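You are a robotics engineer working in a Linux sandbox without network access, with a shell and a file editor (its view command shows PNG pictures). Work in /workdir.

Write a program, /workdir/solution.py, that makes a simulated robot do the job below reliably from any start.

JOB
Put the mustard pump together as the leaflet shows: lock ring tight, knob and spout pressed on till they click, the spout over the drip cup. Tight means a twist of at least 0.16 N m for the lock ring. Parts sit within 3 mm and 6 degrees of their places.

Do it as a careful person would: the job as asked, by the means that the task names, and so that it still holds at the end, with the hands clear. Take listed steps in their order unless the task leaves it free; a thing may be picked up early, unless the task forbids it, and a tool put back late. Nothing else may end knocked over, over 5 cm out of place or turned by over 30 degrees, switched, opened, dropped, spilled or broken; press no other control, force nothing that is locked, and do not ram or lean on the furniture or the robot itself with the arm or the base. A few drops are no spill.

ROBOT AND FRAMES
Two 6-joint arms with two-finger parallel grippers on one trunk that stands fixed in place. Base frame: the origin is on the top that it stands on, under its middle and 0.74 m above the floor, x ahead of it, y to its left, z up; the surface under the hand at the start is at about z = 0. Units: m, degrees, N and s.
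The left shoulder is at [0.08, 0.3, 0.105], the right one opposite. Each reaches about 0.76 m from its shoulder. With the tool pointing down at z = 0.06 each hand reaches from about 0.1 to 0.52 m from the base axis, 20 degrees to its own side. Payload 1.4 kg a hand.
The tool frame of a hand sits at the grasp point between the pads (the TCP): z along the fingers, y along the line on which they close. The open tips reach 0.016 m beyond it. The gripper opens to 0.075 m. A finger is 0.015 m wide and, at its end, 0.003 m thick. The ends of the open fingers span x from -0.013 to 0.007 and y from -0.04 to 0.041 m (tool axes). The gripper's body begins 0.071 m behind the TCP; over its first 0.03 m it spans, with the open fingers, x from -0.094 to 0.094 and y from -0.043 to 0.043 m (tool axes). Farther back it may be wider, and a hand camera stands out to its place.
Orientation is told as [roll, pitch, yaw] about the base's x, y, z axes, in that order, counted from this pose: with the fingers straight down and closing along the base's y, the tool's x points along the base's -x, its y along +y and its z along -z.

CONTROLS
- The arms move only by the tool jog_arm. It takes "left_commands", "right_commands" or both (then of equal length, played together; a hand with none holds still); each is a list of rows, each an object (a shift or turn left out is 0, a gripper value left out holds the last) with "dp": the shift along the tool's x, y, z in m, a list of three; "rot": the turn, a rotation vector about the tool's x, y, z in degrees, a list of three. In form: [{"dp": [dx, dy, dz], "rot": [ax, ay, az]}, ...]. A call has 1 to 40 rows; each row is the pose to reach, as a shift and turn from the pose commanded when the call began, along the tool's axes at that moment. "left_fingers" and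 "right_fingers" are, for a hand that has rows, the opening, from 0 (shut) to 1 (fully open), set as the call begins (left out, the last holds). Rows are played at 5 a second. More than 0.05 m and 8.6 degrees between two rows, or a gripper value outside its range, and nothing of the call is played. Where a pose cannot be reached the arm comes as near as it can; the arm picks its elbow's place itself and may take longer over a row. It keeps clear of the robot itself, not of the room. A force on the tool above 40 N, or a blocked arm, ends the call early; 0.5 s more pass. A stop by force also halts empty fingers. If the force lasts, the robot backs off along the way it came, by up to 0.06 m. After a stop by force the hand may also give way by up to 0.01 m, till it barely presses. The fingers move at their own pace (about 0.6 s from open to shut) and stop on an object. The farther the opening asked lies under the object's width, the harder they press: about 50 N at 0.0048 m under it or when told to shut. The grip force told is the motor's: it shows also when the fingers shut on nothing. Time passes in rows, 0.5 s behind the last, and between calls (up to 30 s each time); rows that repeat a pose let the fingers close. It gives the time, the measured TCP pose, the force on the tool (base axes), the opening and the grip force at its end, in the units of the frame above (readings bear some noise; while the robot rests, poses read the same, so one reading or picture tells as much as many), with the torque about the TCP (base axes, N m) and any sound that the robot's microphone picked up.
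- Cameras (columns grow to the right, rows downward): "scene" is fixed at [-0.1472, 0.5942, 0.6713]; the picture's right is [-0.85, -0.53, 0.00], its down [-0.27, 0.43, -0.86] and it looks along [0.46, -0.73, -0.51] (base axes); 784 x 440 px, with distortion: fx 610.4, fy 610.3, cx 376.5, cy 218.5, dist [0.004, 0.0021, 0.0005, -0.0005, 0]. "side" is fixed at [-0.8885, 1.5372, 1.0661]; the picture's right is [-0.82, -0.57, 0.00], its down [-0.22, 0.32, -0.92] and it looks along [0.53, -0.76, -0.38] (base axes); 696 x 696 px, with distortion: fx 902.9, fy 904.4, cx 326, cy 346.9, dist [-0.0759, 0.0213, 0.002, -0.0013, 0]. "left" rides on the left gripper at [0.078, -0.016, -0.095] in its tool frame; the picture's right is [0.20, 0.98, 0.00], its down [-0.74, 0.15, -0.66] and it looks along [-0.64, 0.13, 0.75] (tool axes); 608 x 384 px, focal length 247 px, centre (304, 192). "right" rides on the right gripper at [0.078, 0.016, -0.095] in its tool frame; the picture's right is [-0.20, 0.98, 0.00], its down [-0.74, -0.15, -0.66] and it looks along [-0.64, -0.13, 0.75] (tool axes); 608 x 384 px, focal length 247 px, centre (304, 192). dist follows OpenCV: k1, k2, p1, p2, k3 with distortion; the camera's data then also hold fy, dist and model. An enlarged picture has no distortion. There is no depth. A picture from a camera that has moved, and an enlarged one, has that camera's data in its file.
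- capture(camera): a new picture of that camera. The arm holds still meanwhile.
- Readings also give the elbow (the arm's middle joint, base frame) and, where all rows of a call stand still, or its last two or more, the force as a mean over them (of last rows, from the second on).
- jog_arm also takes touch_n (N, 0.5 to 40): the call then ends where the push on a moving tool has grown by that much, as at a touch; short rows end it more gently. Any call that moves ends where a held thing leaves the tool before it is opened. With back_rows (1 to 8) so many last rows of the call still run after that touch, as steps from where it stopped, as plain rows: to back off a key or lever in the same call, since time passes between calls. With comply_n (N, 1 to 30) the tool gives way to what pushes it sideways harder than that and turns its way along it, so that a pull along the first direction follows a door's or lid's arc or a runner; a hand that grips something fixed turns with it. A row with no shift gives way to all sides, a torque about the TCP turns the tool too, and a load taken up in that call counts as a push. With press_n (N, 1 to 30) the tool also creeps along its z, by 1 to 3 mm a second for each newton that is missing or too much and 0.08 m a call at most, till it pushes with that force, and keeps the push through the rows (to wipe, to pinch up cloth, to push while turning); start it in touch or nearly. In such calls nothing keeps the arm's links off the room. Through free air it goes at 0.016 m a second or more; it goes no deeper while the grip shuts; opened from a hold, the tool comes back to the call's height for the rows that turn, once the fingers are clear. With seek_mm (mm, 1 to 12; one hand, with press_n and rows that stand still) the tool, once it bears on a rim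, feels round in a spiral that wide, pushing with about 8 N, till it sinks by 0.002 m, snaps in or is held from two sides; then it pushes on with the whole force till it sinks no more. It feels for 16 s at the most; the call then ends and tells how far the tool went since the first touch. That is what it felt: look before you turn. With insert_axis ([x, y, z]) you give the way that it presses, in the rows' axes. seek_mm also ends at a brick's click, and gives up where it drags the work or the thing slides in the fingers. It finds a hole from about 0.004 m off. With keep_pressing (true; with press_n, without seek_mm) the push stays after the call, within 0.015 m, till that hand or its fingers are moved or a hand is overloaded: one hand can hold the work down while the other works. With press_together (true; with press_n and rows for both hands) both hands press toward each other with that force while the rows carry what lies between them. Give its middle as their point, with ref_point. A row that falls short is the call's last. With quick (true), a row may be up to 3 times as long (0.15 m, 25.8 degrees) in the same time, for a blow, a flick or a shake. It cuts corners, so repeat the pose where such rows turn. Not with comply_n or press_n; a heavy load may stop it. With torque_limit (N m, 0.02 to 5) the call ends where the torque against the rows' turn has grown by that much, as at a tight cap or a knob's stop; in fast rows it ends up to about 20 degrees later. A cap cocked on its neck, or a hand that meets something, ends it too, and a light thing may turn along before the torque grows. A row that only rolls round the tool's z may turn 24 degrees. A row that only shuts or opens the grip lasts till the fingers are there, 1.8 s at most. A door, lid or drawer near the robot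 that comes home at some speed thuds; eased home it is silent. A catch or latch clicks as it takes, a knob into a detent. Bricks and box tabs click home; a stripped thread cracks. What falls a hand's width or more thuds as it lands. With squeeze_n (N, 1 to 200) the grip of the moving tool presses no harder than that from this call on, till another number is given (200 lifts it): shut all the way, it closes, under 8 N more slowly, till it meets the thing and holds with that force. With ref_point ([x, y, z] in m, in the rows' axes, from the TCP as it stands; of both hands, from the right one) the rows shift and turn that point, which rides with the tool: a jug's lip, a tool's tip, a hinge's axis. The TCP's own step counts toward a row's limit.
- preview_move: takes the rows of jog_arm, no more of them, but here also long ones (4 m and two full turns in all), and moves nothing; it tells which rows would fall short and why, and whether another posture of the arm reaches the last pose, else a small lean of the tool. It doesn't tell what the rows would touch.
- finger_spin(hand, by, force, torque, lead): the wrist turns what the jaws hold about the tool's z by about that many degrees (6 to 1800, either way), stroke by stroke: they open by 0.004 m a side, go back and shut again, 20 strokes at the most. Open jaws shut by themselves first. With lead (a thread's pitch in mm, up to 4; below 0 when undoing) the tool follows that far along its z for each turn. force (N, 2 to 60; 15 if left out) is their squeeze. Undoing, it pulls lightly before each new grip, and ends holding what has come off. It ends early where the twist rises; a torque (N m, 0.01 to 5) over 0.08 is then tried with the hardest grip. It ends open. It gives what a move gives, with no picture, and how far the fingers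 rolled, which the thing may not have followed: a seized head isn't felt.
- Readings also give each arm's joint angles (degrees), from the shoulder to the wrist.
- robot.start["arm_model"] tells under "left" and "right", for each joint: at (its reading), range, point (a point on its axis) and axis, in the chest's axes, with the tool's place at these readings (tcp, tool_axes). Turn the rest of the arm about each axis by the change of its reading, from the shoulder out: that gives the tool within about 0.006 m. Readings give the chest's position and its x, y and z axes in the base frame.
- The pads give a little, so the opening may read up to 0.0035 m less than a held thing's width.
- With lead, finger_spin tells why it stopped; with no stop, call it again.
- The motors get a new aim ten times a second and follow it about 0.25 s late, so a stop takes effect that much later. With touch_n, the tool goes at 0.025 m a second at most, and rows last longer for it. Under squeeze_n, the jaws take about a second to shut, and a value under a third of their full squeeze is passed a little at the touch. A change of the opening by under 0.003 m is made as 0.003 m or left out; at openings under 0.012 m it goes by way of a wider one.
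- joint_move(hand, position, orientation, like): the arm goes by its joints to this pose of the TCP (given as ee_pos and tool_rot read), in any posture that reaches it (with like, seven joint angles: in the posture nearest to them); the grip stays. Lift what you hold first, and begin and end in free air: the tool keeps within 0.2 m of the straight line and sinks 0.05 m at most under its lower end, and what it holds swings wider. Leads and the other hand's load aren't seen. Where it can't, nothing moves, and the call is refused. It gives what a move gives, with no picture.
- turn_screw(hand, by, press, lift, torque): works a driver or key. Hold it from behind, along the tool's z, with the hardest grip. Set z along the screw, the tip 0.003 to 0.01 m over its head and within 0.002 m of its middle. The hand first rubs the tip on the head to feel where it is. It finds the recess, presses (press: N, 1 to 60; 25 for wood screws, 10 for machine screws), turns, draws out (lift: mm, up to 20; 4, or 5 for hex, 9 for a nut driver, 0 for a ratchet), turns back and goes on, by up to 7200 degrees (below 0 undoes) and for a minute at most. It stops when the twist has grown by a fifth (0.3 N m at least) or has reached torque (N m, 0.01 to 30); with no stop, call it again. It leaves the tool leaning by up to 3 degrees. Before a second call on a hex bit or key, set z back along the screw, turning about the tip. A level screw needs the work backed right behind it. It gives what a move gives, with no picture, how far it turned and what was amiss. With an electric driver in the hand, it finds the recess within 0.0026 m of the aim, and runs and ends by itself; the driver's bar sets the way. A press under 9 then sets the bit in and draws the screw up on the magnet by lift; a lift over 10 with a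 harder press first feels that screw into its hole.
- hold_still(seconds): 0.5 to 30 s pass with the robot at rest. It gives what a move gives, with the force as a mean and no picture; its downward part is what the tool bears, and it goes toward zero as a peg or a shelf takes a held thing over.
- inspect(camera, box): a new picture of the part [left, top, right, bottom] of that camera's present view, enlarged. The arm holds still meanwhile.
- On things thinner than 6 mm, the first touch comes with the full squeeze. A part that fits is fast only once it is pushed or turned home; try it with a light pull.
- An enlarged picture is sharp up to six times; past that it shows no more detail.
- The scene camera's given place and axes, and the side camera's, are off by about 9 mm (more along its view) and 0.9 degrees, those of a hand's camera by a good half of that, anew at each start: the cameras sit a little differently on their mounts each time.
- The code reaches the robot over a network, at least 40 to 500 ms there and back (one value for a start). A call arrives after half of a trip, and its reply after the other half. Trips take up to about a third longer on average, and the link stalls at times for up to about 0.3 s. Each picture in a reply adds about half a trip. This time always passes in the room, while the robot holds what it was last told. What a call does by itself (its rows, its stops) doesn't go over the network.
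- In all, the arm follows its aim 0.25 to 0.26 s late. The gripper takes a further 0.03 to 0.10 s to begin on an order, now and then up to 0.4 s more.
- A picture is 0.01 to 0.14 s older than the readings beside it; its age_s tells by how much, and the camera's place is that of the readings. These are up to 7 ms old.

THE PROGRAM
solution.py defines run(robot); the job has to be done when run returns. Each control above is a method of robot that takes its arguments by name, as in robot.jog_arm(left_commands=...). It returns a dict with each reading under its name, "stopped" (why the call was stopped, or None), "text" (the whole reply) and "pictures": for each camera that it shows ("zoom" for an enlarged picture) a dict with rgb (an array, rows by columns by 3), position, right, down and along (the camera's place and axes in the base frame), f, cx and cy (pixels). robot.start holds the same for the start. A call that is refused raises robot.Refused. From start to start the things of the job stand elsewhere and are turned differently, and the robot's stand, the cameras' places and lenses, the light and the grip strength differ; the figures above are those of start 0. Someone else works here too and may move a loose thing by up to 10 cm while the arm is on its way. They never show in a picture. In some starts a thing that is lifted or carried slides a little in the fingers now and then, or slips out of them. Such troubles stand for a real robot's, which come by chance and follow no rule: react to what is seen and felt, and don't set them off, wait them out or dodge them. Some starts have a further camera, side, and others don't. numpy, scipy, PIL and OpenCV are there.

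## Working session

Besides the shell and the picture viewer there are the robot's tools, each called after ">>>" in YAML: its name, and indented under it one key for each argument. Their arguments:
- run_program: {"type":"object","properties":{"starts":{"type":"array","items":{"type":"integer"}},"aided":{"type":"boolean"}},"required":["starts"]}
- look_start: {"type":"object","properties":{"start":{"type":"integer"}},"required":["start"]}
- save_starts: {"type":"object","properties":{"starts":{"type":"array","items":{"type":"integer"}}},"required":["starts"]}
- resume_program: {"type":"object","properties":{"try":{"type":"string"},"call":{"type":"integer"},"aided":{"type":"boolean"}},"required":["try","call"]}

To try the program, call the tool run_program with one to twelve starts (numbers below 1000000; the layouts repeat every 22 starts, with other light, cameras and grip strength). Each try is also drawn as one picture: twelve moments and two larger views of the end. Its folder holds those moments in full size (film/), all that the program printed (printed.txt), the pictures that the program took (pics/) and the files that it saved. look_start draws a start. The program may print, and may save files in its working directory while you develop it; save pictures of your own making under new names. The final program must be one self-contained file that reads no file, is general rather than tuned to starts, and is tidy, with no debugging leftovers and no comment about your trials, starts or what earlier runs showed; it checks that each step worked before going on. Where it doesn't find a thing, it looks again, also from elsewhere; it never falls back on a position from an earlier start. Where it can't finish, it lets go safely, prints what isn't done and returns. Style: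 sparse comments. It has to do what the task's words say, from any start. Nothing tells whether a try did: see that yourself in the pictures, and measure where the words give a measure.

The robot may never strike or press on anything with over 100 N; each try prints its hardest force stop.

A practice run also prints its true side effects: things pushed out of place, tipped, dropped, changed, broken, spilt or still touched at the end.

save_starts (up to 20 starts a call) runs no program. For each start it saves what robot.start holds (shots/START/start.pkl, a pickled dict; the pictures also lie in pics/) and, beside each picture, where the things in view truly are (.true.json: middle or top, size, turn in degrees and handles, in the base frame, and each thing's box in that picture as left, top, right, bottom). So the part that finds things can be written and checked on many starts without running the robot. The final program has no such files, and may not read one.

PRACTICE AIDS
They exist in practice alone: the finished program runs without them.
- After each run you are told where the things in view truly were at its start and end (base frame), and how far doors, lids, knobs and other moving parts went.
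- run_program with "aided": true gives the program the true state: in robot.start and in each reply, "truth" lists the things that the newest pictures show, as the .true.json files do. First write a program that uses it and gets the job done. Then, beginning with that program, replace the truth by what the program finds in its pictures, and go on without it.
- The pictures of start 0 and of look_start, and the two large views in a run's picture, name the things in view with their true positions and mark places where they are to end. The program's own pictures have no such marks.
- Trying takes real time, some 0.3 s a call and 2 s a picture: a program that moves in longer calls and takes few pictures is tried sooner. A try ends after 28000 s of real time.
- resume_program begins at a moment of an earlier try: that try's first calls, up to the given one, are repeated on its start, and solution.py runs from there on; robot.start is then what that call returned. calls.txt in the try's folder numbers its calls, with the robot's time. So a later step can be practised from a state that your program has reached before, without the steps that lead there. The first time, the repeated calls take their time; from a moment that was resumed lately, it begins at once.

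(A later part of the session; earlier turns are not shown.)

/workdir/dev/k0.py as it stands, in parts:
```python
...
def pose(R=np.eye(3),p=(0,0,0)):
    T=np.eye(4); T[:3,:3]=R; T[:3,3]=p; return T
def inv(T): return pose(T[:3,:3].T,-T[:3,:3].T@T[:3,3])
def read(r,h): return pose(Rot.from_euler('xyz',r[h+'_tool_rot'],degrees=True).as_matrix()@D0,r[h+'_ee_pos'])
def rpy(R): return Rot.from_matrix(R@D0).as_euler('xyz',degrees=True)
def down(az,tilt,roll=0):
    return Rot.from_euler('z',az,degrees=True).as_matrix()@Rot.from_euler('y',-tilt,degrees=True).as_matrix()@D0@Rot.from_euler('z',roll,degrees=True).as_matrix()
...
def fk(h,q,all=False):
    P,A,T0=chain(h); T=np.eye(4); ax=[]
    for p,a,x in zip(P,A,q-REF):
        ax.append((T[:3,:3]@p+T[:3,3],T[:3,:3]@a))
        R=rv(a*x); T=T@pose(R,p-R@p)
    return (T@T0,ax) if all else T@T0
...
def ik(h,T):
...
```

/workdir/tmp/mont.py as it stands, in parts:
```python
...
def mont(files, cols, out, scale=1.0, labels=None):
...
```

```bash
cd /workdir; cat runs/007*/out.txt
```

```text
jm 1.2 [-0.21 -0.59 -1.17  2.16 -0.43  0.81] [-0.21 -0.59 -1.17  2.16 -0.43  0.81] [-0.2, -0.4, 4.4] [0.04, 0.09, -0.07]
hold 2.2 [-0.01 -0.58 -0.57  0.75 -0.35  0.65] [-0.01 -0.58 -0.57  0.75 -0.35  0.65] [1.1, -0.5, 2.6] [0.09, 0.12, -0.04]
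hold 3.3 [-0.01 -0.59 -0.54  0.72 -0.35  0.65] [-0.01 -0.59 -0.54  0.72 -0.35  0.65] [-0.1, -0.5, 2.8] [0.04, 0.09, -0.02]
hold 4.4 [-0.01 -0.59 -0.5   0.7  -0.35  0.65] [-0.01 -0.59 -0.5   0.7  -0.35  0.65] [0.2, 0.6, 2.9] [0.02, 0.13, -0.04]
away 6.1 [ -9.07  -7.45  -8.96 -10.53 -17.46 -23.1 ] [0.93 0.55 1.04 1.47 2.54 1.9 ] [-0.2, 1.8, -2.7] [0.0, 0.15, -0.11]
back 7.9 [-0.   -0.85 -0.19 -1.24 -0.76 -1.79] [-0.   -0.85 -0.19 -1.24 -0.76 -1.79] [0.6, -1.1, 1.0] [0.02, -0.07, 0.04]
hold 9.1 [ 0.07 -0.95  0.01 -1.16 -0.18 -0.38] [ 0.07 -0.95  0.01 -1.16 -0.18 -0.38] [0.8, -1.0, 3.1] [0.02, -0.1, 0.07]
hold 10.1 [ 0.07 -0.96  0.04 -1.18 -0.18 -0.38] [ 0.07 -0.96  0.04 -1.18 -0.18 -0.38] [1.6, -1.0, 2.6] [0.03, -0.05, 0.05]
hold 11.2 [ 0.08 -0.99  0.12 -1.22 -0.17 -0.37] [ 0.08 -0.99  0.12 -1.22 -0.17 -0.37] [2.3, -0.2, 2.7] [-0.01, -0.11, 0.08]
away 12.8 [ 9.66  4.34  7.75  8.51 18.66 22.73] [-0.34 -3.66 -2.25 -3.49 -1.34 -2.27] [-1.8, -1.4, 15.9] [0.68, -0.08, 0.14]
back 14.3 [0.26 0.78 0.87 1.54 2.13 1.77] [0.26 0.78 0.87 1.54 2.13 1.77] [-0.7, 0.6, -3.5] [-0.04, 0.06, -0.08]
hold 15.4 [0.13 0.8  0.73 1.26 0.36 0.4 ] [0.13 0.8  0.73 1.26 0.36 0.4 ] [-1.3, 1.1, -3.6] [-0.05, 0.1, -0.11]
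hold 16.5 [0.12 0.74 0.8  1.16 0.35 0.39] [0.12 0.74 0.8  1.16 0.35 0.39] [-1.3, 0.1, -3.7] [-0.06, 0.11, -0.08]
hold 17.5 [0.12 0.75 0.74 1.2  0.35 0.39] [0.12 0.75 0.74 1.2  0.35 0.39] [-0.6, 0.9, -3.4] [-0.06, 0.08, -0.1]
step1 18.3 [0.15 0.69 0.8  1.09 0.47 0.42] [0.05 0.49 0.5  0.69 0.17 0.12] [1.1, 0.8, -1.4] [-0.04, 0.07, 0.02]
step1 19.1 [0.13 0.69 0.81 1.1  0.46 0.4 ] [-0.07  0.29  0.21  0.3  -0.14 -0.2 ] [1.7, 1.0, 0.8] [-0.02, 0.03, -0.02]
step1 19.8 [0.16 0.75 0.76 1.17 0.47 0.42] [-0.14  0.15 -0.14 -0.03 -0.43 -0.48] [1.2, 0.3, 1.9] [-0.03, 0.01, 0.05]
step1 20.6 [0.17 0.75 0.79 1.15 0.63 0.52] [-0.23 -0.05 -0.41 -0.45 -0.57 -0.68] [0.4, -0.1, 0.6] [0.05, -0.05, 0.07]
step1 21.4 [0.27 0.81 0.75 1.23 0.79 0.6 ] [-0.23 -0.19 -0.75 -0.77 -0.71 -0.9 ] [2.2, 0.2, 2.6] [0.04, -0.07, 0.07]
step1 22.1 [0.43 0.7  1.19 1.29 0.98 0.9 ] [-0.17 -0.5  -0.61 -1.11 -0.82 -0.9 ] [2.3, 0.2, 2.9] [0.05, -0.09, 0.07]
step1 22.9 [0.42 0.76 1.63 1.69 1.3  1.23] [-0.28 -0.64 -0.47 -1.11 -0.8  -0.87] [0.7, -0.4, 2.5] [0.02, -0.08, 0.08]
step1 23.7 [0.6  0.95 1.61 2.23 1.84 1.82] [-0.2  -0.65 -0.79 -0.97 -0.56 -0.58] [1.0, -0.6, 2.4] [0.04, -0.07, 0.08]
step1 24.5 [0.54 1.57 1.72 3.   1.91 1.94] [-0.36 -0.23 -0.98 -0.6  -0.79 -0.76] [0.2, -0.1, 1.8] [0.04, -0.11, 0.07]
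step1 25.2 [0.62 1.54 1.86 3.3  2.33 2.37] [-0.38 -0.46 -1.14 -0.7  -0.67 -0.63] [0.5, -1.2, 2.8] [0.06, -0.04, 0.07]
step1 26.0 [0.61 1.75 2.2  3.85 2.6  2.54] [-0.49 -0.45 -1.1  -0.55 -0.7  -0.76] [0.6, -1.1, 2.1] [0.04, -0.09, 0.07]
step1 26.8 [0.73 1.93 2.26 4.23 2.89 2.74] [-0.47 -0.47 -1.34 -0.57 -0.71 -0.86] [1.5, -0.8, 3.0] [0.06, -0.07, 0.08]
step-1 27.6 [0.86 1.92 2.44 4.25 2.94 2.87] [-0.24 -0.28 -0.86 -0.15 -0.36 -0.43] [-1.2, -1.7, -0.9] [0.07, -0.07, 0.08]
step-1 28.3 [0.89 1.94 2.41 4.28 2.95 2.89] [-0.11 -0.06 -0.59  0.28 -0.05 -0.11] [0.5, -0.3, 0.7] [0.06, -0.01, 0.05]
step-1 29.1 [0.62 1.96 2.33 4.31 2.78 2.74] [-0.28  0.16 -0.37  0.71  0.08  0.04] [0.5, 0.4, 0.8] [-0.04, -0.03, -0.05]
step-1 29.9 [0.75 1.87 2.44 4.2  2.79 2.76] [-0.05  0.27  0.04  1.    0.39  0.36] [-0.7, -0.4, -0.7] [0.0, 0.03, -0.06]
step-1 30.6 [0.74 1.92 2.37 3.82 2.7  2.75] [0.04 0.52 0.27 1.02 0.6  0.65] [0.6, 0.0, -0.3] [-0.04, 0.07, -0.1]
step-1 31.4 [0.63 1.88 2.31 3.41 2.47 2.47] [0.03 0.68 0.51 1.01 0.67 0.67] [0.9, 0.3, -0.4] [-0.07, 0.06, -0.08]
step-1 32.2 [0.46 1.87 2.34 3.08 1.85 2.05] [-0.04  0.87  0.84  1.08  0.35  0.55] [-0.9, 1.0, -2.1] [-0.07, 0.1, -0.11]
step-1 32.9 [0.41 1.78 2.24 2.77 1.65 1.66] [0.01 0.98 1.04 1.17 0.45 0.46] [-0.7, 1.4, -2.8] [-0.04, 0.06, -0.08]
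step-1 33.7 [0.21 1.57 2.   2.21 1.15 1.3 ] [-0.09  0.97  1.1   1.01  0.25  0.4 ] [-0.5, 1.3, -3.1] [-0.03, 0.08, -0.06]
step-1 34.5 [0.18 1.03 1.85 1.6  0.98 1.19] [-0.02  0.63  1.25  0.8   0.38  0.59] [-0.4, 1.6, -2.6] [-0.01, 0.08, -0.1]
step-1 35.3 [0.22 0.82 1.27 1.4  0.94 0.98] [0.12 0.62 0.97 1.   0.64 0.68] [-0.4, 0.6, -4.1] [0.02, 0.06, -0.08]
step-1 36.0 [0.19 0.77 1.23 0.99 0.6  0.61] [0.19 0.77 1.23 0.99 0.6  0.61] [0.1, 1.1, -3.7] [-0.05, 0.07, -0.09]
hold 37.6 [0.19 0.74 1.22 0.92 0.6  0.62] [0.19 0.74 1.22 0.92 0.6  0.62] [-0.8, 0.6, -3.7] [-0.07, 0.1, -0.06]
hold 39.2 [0.15 0.66 1.23 0.89 0.58 0.58] [0.15 0.66 1.23 0.89 0.58 0.58] [-0.5, 1.1, -2.5] [-0.04, 0.06, -0.09]
```

```bash
cd /workdir; cat > solution.py <<'E'
import sys; sys.path.insert(0,'/workdir/dev')
from k0 import *
import pickle, time, cv2
np.set_printoptions(precision=2,suppress=True,linewidth=150)
def proj(p,X):
    d=np.asarray(X)-p['position']; z=d@p['along']
    return np.stack([p['cx']+p['f']*(d@p['right'])/z,p['cy']+p['f']*(d@p['down'])/z],-1)
def run(robot):
    r=robot.start; h='left'; sc=r['pictures']['scene']; log=[]
    def jm(h,T):
        return robot.joint_move(hand=h,position=list(T[:3,3]),orientation=list(rpy(T[:3,:3])))
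    jm('right',pose(down(-45,20),[.25,-.5,.2]))
    P=np.array([.42,.22,.33]); v=sc['position']-P; v/=np.linalg.norm(v)
    z=np.array([1.,0,0]); z-=v*(z@v); z/=np.linalg.norm(z)
    for k,(y,g) in enumerate([(v,1),(np.cross(z,v)*-1,1),(np.cross(z,v)*-1,0)]):
        T=pose(np.array([np.cross(y,z),y,z]).T,P); print(np.degrees(ik(h,T)[0]))
        jm(h,T); r=robot.jog_arm(left_commands=[{}]*5,left_fingers=g)
        u=proj(sc,(read(r,h)@[-.02,0,-.1,1])[:3])
        p=robot.inspect(camera='scene',box=[int(x) for x in (u[0]-190,u[1]-130,u[0]+190,u[1]+130)])['pictures']['zoom']
        log.append((read(r,h),p))
    for g in (0,1):
        r=robot.jog_arm(left_commands=[{}]*5,left_fingers=g)
        p=robot.inspect(camera='left',box=[190,120,420,260])['pictures']['zoom']; log.append((read(r,h),p))
    pickle.dump(log,open('log.pkl','wb'))
    T=pose(down(0,35),[.4,.25,.25]); jm(h,T); q0=ik(h,T)[0]; cmd=T
    D=np.radians([.25,.7,.85,1.,.55,.6]); rng=np.random.default_rng(1)
    f=open('out.txt','w')
    def play(qs):
        nonlocal cmd
        R=[]
        for q in qs:
            E=inv(cmd)@fk(h,q); R.append({'dp':list(E[:3,3]),'rot':list(Rot.from_matrix(E[:3,:3]).as_rotvec(degrees=True))})
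        cmd=fk(h,qs[-1]); return robot.jog_arm(left_commands=R)
    sg=np.array([1,1,-1,1,-1,1])
    for name,amp in (('none',[0]*6),('fast',[(-1)**k*a for k,a in enumerate(np.linspace(2.5,.8,10))]),('slow',[(-1)**(k//2)*np.linspace(2,.9,8)[k//2] for k in range(16)]),('big',[(-1)**k*a for k,a in enumerate(np.linspace(4,1,12))])):
        E=[]
        for t in range(7):
            play([q0+rng.normal(0,.015,6)]*2)
            r=play([q0+a*D*sg for a in amp]+[q0])
            E.append(np.r_[np.degrees(ik(h,read(r,h))[0]-q0),(read(r,h)[:3,3]-T[:3,3])*1e3])
        print(name,np.mean(E,0),np.std(E,0),file=f)
E
```

```text
(no output)
```

>>> run_program:
  starts: [3]

```text
start 3: the program crashed; ended at 2 s after 2 calls; force stops 0; side effects: none; picture: runs/008_start3/film.png
truly, at the start (base frame, m): drip cup middle [0.5, -0.265, 0.028], turned 77.0 degrees; pump lid middle [0.461, 0.231, 0.029], turned -175.0 degrees; pump barrel middle [0.191, -0.026, 0.064], turned -102.0 degrees; valve ball middle [0.29, -0.17, 0.03], turned 90.0 degrees; pump spring middle [0.39, 0.07, 0.057], turned -90.0 degrees; pump plunger middle [0.516, -0.147, 0.052], turned -64.0 degrees; lock ring middle [0.202, -0.222, 0.018], turned 97.0 degrees; pump knob middle [0.469, -0.342, 0.028], turned 57.0 degrees; pump spout middle [0.388, -0.225, 0.051], turned -90.0 degrees; red napkin middle [0.481, 0.426, 0.018], its own corners [[0.499, 0.419, 0.008], [0.533, 0.345, 0.01], [0.459, 0.311, 0.001], [0.379, 0.528, 0.001]], 33% lying open; clothes peg middle [0.26, 0.395, 0.006], turned -90.0 degrees; mustard well middle [0.34, -0.055, 0.077], turned -90.0 degrees; blue peg tin middle [0.27, 0.49, 0.015], turned -90.0 degrees; yellow t-shirt middle [0.341, -0.532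, 0.032], its own corners (two of the hem, then the upper outer ends) [[0.345, -0.611, 0.001], [0.337, -0.539, 0.001], [0.439, -0.483, 0.001], [0.264, -0.587, 0.001]], the middle of its top edge [0.363, -0.448, 0.005], 21% lying open; blue drying board middle [0.375, -0.055, 0.019], turned -90.0 degrees; pump leaflet middle [0.648, -0.018, 0.133], turned -90.0 degrees
truly, at the end (base frame, m): drip cup middle [0.5, -0.265, 0.028], turned 77.0 degrees; pump lid middle [0.461, 0.231, 0.029], turned -175.0 degrees; pump barrel middle [0.191, -0.026, 0.064], turned -102.0 degrees; valve ball middle [0.29, -0.17, 0.03], turned 90.0 degrees; pump spring middle [0.39, 0.07, 0.057], turned -90.0 degrees; pump plunger middle [0.516, -0.147, 0.052], turned -64.0 degrees; lock ring middle [0.202, -0.222, 0.018], turned 97.0 degrees; pump knob middle [0.469, -0.342, 0.028], turned 57.0 degrees; pump spout middle [0.388, -0.225, 0.051], turned -90.0 degrees; red napkin middle [0.481, 0.426, 0.018], its own corners [[0.499, 0.419, 0.008], [0.533, 0.345, 0.01], [0.459, 0.311, 0.001], [0.379, 0.528, 0.001]], 33% lying open; yellow t-shirt middle [0.341, -0.532, 0.032], its own corners (two of the hem, then the upper outer ends) [[0.345, -0.611, 0.001], [0.337, -0.539, 0.001], [0.439, -0.483, 0.001], [0.264, -0.587, 0.001]], the middle of its top edge [0.363, -0.448, 0.005], 21% lying open; clothes peg middle [0.26, 0.395, 0.006], turned -90.0 degrees; blue peg tin middle [0.27, 0.49, 0.015], turned -90.0 degrees; mustard well middle [0.34, -0.055, 0.077], turned -90.0 degrees; blue drying board middle [0.375, -0.055, 0.019], turned -90.0 degrees; pump leaflet middle [0.648, -0.018, 0.133], turned -90.0 degrees
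[ 35.5  -11.97 142.12 -69.78 132.13 -83.76]
Traceback (most recent call last):
  File "solution.py", line 17, in run
    jm(h,T); r=robot.jog_arm(left_commands=[{}]*5,left_fingers=g)
    ~~^^^^^
  File "solution.py", line 11, in jm
    return robot.joint_move(hand=h,position=list(T[:3,3]),orientation=list(rpy(T[:3,:3])))
           ~~~~~~~~~~~~~~~~^^^^^^^^^^^^^^^^^^^^^^^^^^^^^^^^^^^^^^^^^^^^^^^^^^^^^^^^^^^^^^^
Refused: it found no way there; nothing moved
```

```bash
cd /workdir; cat runs/008*/out.txt; cat > dev/t2.py <<'E'
import sys; sys.path.insert(0,'/workdir/dev'); sys.path.insert(0,'/workdir/tmp')
from k0 import *; from mont import mont
import pickle,cv2
log=pickle.load(open('runs/008_start3/log.pkl','rb'))
def proj(p,X):
    d=np.asarray(X)-p['position']; z=d@p['along']
    return np.stack([p['cx']+p['f']*(d@p['right'])/z,p['cy']+p['f']*(d@p['down'])/z],-1)
ims=[]
for k,(T,p) in enumerate(log[:3]):
    im=cv2.LUT(p['rgb'][...,::-1].copy(),(255*(np.arange(256)/255)**.55).astype(np.uint8))
    # rectified view in tool plane
    a,b=np.meshgrid(np.arange(-300,40,.45)/1e3,np.arange(-130,130,.45)/1e3)
    X=np.zeros(a.shape+(3,)); X[...,2]=a; X[...,0 if k==0 else 1]=b
    if k: X[...,0]=-.03
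    u=proj(p,X@T[:3,:3].T+T[:3,3]).astype(np.float32)
    o=cv2.remap(im,u[...,0],u[...,1],cv2.INTER_CUBIC)
    for z in range(-300,41,20):
        for x in range(-120,121,20): cv2.circle(o,(int((z+300)/.45),int((x+130)/.45)),1+(z%100==0 and x%100==0)*2,(0,0,255),-1)
    ims.append(o)
ims.append(np.vstack([cv2.resize(cv2.LUT(p['rgb'][...,::-1].copy(),(255*(np.arange(256)/255)**.55).astype(np.uint8)),None,fx=.75,fy=.75) for T,p in log[3:]]))
mont(ims,2,'tmp/a.png')
E
python3 dev/t2.py
```

```text
cat: 'runs/008*/out.txt': No such file or directory
Traceback (most recent call last):
  File "/workdir/dev/t2.py", line 4, in <module>
    log=pickle.load(open('runs/008_start3/log.pkl','rb'))
                    ~~~~^^^^^^^^^^^^^^^^^^^^^^^^^^^^^^^^
FileNotFoundError: [Errno 2] No such file or directory: 'runs/008_start3/log.pkl'
```

View /workdir/tmp/a.png

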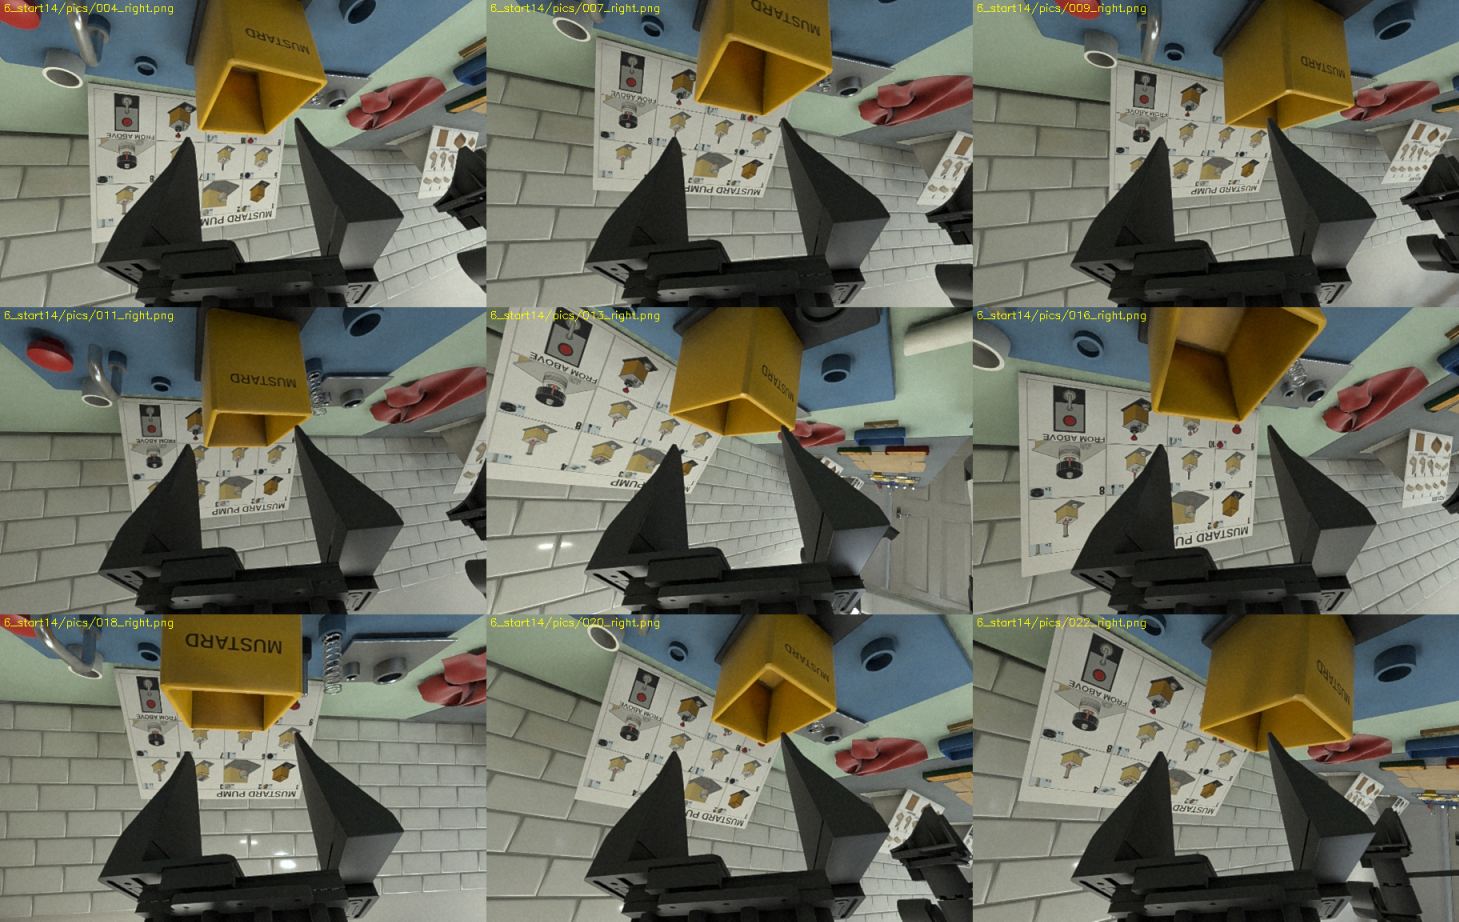

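```bash
cd /workdir; python3 - <<'E'
s=open('solution.py').read()
s=s.replace("""        return robot.joint_move(hand=h,position=list(T[:3,3]),orientation=list(rpy(T[:3,:3])))
""","""        q0=ik(h,C[h])[0]; q1=ik(h,T)[0]; n=int(np.degrees(abs(q1-q0).sum())/6)+2; qs=list(np.linspace(q0,q1,n))[1:]
        for i in range(0,len(qs),40):
            R=[]
            for q in qs[i:i+40]:
                E=inv(C[h])@fk(h,q); R.append({'dp':list(E[:3,3]),'rot':list(Rot.from_matrix(E[:3,:3]).as_rotvec(degrees=True))})
            C[h]=fk(h,q); r=robot.jog_arm(**{h+'_commands':R}); print(r['stopped'])
        return r
    C={h:read(r,h) for h in SIDE}
    jm('left',pose(down(0,40),[.4,.29,.3]))
""").replace("P=np.array([.42,.22,.33])","P=np.array([.5,.3,.36])").replace("z=np.array([1.,0,0])","z=np.array([1.,-.3,-.1])")
open('solution.py','w').write(s)
E
sed -i 's/008_start3/009_start3/' dev/t2.py; rm tmp/a.png
```

```text
(no output)
```

>>> run_program:
  starts: [3]
  aided: true

```text
start 3: the program crashed; ended at 21 s after 6 calls; force stops 0; side effects: none; picture: runs/009_start3/film.png
truly, at the start (base frame, m): drip cup middle [0.5, -0.265, 0.028], turned 77.0 degrees; pump lid middle [0.461, 0.231, 0.029], turned -175.0 degrees; pump barrel middle [0.191, -0.026, 0.064], turned -102.0 degrees; valve ball middle [0.29, -0.17, 0.03], turned 90.0 degrees; pump spring middle [0.39, 0.07, 0.057], turned -90.0 degrees; pump plunger middle [0.516, -0.147, 0.052], turned -64.0 degrees; lock ring middle [0.202, -0.222, 0.018], turned 97.0 degrees; pump knob middle [0.469, -0.342, 0.028], turned 57.0 degrees; pump spout middle [0.388, -0.225, 0.051], turned -90.0 degrees; red napkin middle [0.481, 0.426, 0.018], its own corners [[0.499, 0.419,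 0.008], [0.533, 0.345, 0.01], [0.459, 0.311, 0.001], [0.379, 0.528, 0.001]], 33% lying open; clothes peg middle [0.26, 0.395, 0.006], turned -90.0 degrees; mustard well middle [0.34, -0.055, 0.077], turned -90.0 degrees; blue peg tin middle [0.27, 0.49, 0.015], turned -90.0 degrees; yellow t-shirt middle [0.341, -0.532, 0.032], its own corners (two of the hem, then the upper outer ends) [[0.345, -0.611, 0.001], [0.337, -0.539, 0.001], [0.439, -0.483, 0.001], [0.264, -0.587, 0.001]], the middle of its top edge [0.363, -0.448, 0.005], 21% lying open; blue drying board middle [0.375, -0.055, 0.019], turned -90.0 degrees; pump leaflet middle [0.648, -0.018, 0.133], turned -90.0 degrees
truly, at the end (base frame, m): drip cup middle [0.5, -0.265, 0.028], turned 77.0 degrees; pump lid middle [0.461, 0.231, 0.029], turned -175.0 degrees; pump barrel middle [0.191, -0.026, 0.064], turned -102.0 degrees; valve ball middle [0.29, -0.17, 0.03], turned 90.0 degrees; pump spring middle [0.39, 0.07, 0.057], turned -90.0 degrees; pump plunger middle [0.516, -0.147, 0.052], turned -64.0 degrees; lock ring middle [0.202, -0.222, 0.018], turned 97.0 degrees; pump knob middle [0.469, -0.342, 0.028], turned 57.0 degrees; pump spout middle [0.388, -0.225, 0.051], turned -90.0 degrees; yellow t-shirt middle [0.341, -0.532, 0.032], its own corners (two of the hem, then the upper outer ends) [[0.345, -0.611, 0.001], [0.337, -0.539, 0.001], [0.439, -0.483, 0.001], [0.264, -0.587, 0.001]], the middle of its top edge [0.363, -0.448, 0.005], 21% lying open; red napkin middle [0.481, 0.426, 0.018], its own corners [[0.499, 0.419, 0.008], [0.533, 0.345, 0.01], [0.459, 0.311, 0.001], [0.379, 0.528, 0.001]], 33% lying open; clothes peg middle [0.26, 0.395, 0.006], turned -90.0 degrees
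None
None
[  3.79   1.19 136.55 -83.16  85.36 -75.78]
None
None
Traceback (most recent call last):
  File "solution.py", line 27, in run
    p=robot.inspect(camera='scene',box=[int(x) for x in (u[0]-190,u[1]-130,u[0]+190,u[1]+130)])['pictures']['zoom']
      ~~~~~~~~~~~~~^^^^^^^^^^^^^^^^^^^^^^^^^^^^^^^^^^^^^^^^^^^^^^^^^^^^^^^^^^^^^^^^^^^^^^^^^^^^
Refused: -1 is not a number from 0 to 784
```

```bash
cd /workdir; cat runs/009*/out.txt; python3 dev/t2.py
```

```text
cat: 'runs/009*/out.txt': No such file or directory
Traceback (most recent call last):
  File "/workdir/dev/t2.py", line 4, in <module>
    log=pickle.load(open('runs/009_start3/log.pkl','rb'))
                    ~~~~^^^^^^^^^^^^^^^^^^^^^^^^^^^^^^^^
FileNotFoundError: [Errno 2] No such file or directory: 'runs/009_start3/log.pkl'
```

View /workdir/tmp/a.png

```text
The path /workdir/tmp/a.png does not exist. Please provide a valid path.
```

```bash
cd /workdir; python3 - <<'E'
s=open('solution.py').read()
s=s.replace("P=np.array([.5,.3,.36])","P=np.array([.45,.03,.3])").replace("z=np.array([1.,-.3,-.1])","z=np.array([1.,-.6,-.1])")
s=s.replace("box=[int(x) for x in (u[0]-190,u[1]-130,u[0]+190,u[1]+130)]","box=[int(x) for x in np.clip((u[0]-200,u[1]-150,u[0]+200,u[1]+150),0,[784,440]*2)]")
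open('solution.py','w').write(s)
import sys; sys.path.insert(0,'dev')
from k0 import *
import pickle
sc=pickle.load(open('shots/3/start.pkl','rb'))['pictures']['scene']
P=np.array([.45,.03,.3]); v=sc['position']-P; v/=np.linalg.norm(v)
z=np.array([1.,-.6,-.1]); z-=v*(z@v); z/=np.linalg.norm(z)
for y in (v,-np.cross(z,v)):
    T=pose(np.array([np.cross(y,z),y,z]).T,P); print(np.degrees(ik('left',T)[0]),z)
d=P-sc['position'];print(sc['f']*(d@sc['right'])/(d@sc['along'])+sc['cx'],sc['f']*(d@sc['down'])/(d@sc['along'])+sc['cy'])
E
sed -i 's/009_start3/010_start3/' dev/t2.py
```

```text
[ 49.35558848  22.41815102 124.38199916 -96.56130711 119.5259681
 -85.07991087] [ 0.80962104 -0.1865251   0.55652687]
[ 41.9390526   11.87496915 133.74502969 -93.05813251 113.72542454
  10.09410792] [ 0.80962104 -0.1865251   0.55652687]
241.12081471798896 165.49896196844398
```

```bash
cd /workdir; python3 - <<'E'
s=open('solution.py').read()
s=s.replace("P=np.array([.45,.03,.3])","P=np.array([.48,.03,.3])").replace("z=np.array([1.,-.6,-.1])","z=np.array([.83,.56,-.15])")
s=s.replace("jm('right',pose(down(-45,20),[.25,-.5,.2]))","jm('left',pose(down(60,40),[.25,.55,.3])); h='right'; jm(h,pose(down(0,40),[.4,-.29,.3]))")
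s=s.replace("left_commands=[{}]*5,left_fingers","right_commands=[{}]*5,right_fingers").replace("camera='left'","camera='right'").replace("[.4,.25,.25]","[.4,-.25,.25]").replace("robot.jog_arm(left_commands=R)","robot.jog_arm(right_commands=R)")
s=s.replace("(np.cross(z,v)*-1,1),(np.cross(z,v)*-1,0)","(np.cross(z,v)*-1,1),(np.cross(z,v)*-1,0)")
open('solution.py','w').write(s)
import sys; sys.path.insert(0,'dev')
from k0 import *
import pickle
sc=pickle.load(open('shots/3/start.pkl','rb'))['pictures']['scene']
P=np.array([.48,.03,.3]); v=sc['position']-P; v/=np.linalg.norm(v)
z=np.array([.83,.56,-.15]); z-=v*(z@v); z/=np.linalg.norm(z)
for y in (v,-np.cross(z,v)):
    T=pose(np.array([np.cross(y,z),y,z]).T,P); print(np.degrees(ik('right',T)[0]),z)
E
```

```text
[ 32.58287941   5.94308904 103.80613028 -17.06439585  83.01765638
  46.50151705] [ 0.76998194  0.63636945 -0.04649447]
[ 42.19334016   5.40616458 103.95122252 -16.68970393  92.61768423
 -43.0499464 ] [ 0.76998194  0.63636945 -0.04649447]
```

>>> run_program:
  starts: [3]
  aided: true

```text
start 3: the program crashed; ended at 135 s after 63 calls; force stops 0; side effects: none; picture: runs/010_start3/film.png
truly, at the start (base frame, m): drip cup middle [0.5, -0.265, 0.028], turned 77.0 degrees; pump lid middle [0.461, 0.231, 0.029], turned -175.0 degrees; pump barrel middle [0.191, -0.026, 0.064], turned -102.0 degrees; valve ball middle [0.29, -0.17, 0.03], turned 90.0 degrees; pump spring middle [0.39, 0.07, 0.057], turned -90.0 degrees; pump plunger middle [0.516, -0.147, 0.052], turned -64.0 degrees; lock ring middle [0.202, -0.222, 0.018], turned 97.0 degrees; pump knob middle [0.469, -0.342, 0.028], turned 57.0 degrees; pump spout middle [0.388, -0.225, 0.051], turned -90.0 degrees; red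 napkin middle [0.481, 0.426, 0.018], its own corners [[0.499, 0.419, 0.008], [0.533, 0.345, 0.01], [0.459, 0.311, 0.001], [0.379, 0.528, 0.001]], 33% lying open; clothes peg middle [0.26, 0.395, 0.006], turned -90.0 degrees; mustard well middle [0.34, -0.055, 0.077], turned -90.0 degrees; blue peg tin middle [0.27, 0.49, 0.015], turned -90.0 degrees; yellow t-shirt middle [0.341, -0.532, 0.032], its own corners (two of the hem, then the upper outer ends) [[0.345, -0.611, 0.001], [0.337, -0.539, 0.001], [0.439, -0.483, 0.001], [0.264, -0.587, 0.001]], the middle of its top edge [0.363, -0.448, 0.005], 21% lying open; blue drying board middle [0.375, -0.055, 0.019], turned -90.0 degrees; pump leaflet middle [0.648, -0.018, 0.133], turned -90.0 degrees
truly, at the end (base frame, m): drip cup middle [0.5, -0.265, 0.028], turned 77.0 degrees; pump lid middle [0.461, 0.231, 0.029], turned -175.0 degrees; pump barrel middle [0.191, -0.026, 0.064], turned -102.0 degrees; valve ball middle [0.29, -0.17, 0.03], turned 90.0 degrees; pump spring middle [0.39, 0.07, 0.057], turned -90.0 degrees; pump plunger middle [0.516, -0.147, 0.052], turned -64.0 degrees; lock ring middle [0.202, -0.222, 0.018], turned 97.0 degrees; pump knob middle [0.469, -0.342, 0.028], turned 57.0 degrees; pump spout middle [0.388, -0.225, 0.051], turned -90.0 degrees; mustard well middle [0.34, -0.055, 0.077], turned -90.0 degrees; blue peg tin middle [0.27, 0.49, 0.015], turned -90.0 degrees; blue drying board middle [0.375, -0.055, 0.019], turned -90.0 degrees; red fry carton middle [0.21, 0.69, 0.012], turned -90.0 degrees; clothes peg middle [0.26, 0.395, 0.006], turned -90.0 degrees; green fry carton middle [0.37, 0.69, 0.012], turned -90.0 degrees; yellow t-shirt middle [0.341, -0.532, 0.032], its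 own corners (two of the hem, then the upper outer ends) [[0.345, -0.611, 0.001], [0.337, -0.539, 0.001], [0.439, -0.483, 0.001], [0.264, -0.587, 0.001]], the middle of its top edge [0.363, -0.448, 0.005], 21% lying open
None
None
None
[ 32.58   5.94 103.81 -17.06  83.02  46.5 ]
None
[ 42.19   5.41 103.95 -16.69  92.62 -43.05]
None
[ 42.19   5.41 103.95 -16.69  92.62 -43.05]
None
None
Traceback (most recent call last):
  File "solution.py", line 47, in run
    r=play([q0+a*D*sg for a in amp]+[q0])
  File "solution.py", line 41, in play
    cmd=fk(h,qs[-1]); return robot.jog_arm(right_commands=R)
                             ~~~~~~~~~~~~~^^^^^^^^^^^^^^^^^^
Refused: row 2 steps farther than a row can; nothing moved
```

```bash
cd /workdir; cat runs/010*/out.txt; python3 dev/t2.py
```

```text
none [ 0.02  0.02  0.81 -0.13 -0.12 -0.1  -1.23  0.17 -4.57] [0.2  0.64 0.22 0.56 0.26 0.27 3.18 1.41 3.86]
fast [ 0.11  0.18  0.03  0.22 -0.14  0.01 -0.61  0.96 -1.57] [0.15 0.06 0.22 0.13 0.14 0.18 0.49 1.02 1.43]
slow [ 0.04  0.04  0.18  0.14  0.02 -0.05 -0.86  0.01 -1.53] [0.11 0.21 0.3  0.08 0.13 0.17 0.92 0.44 1.02]
```

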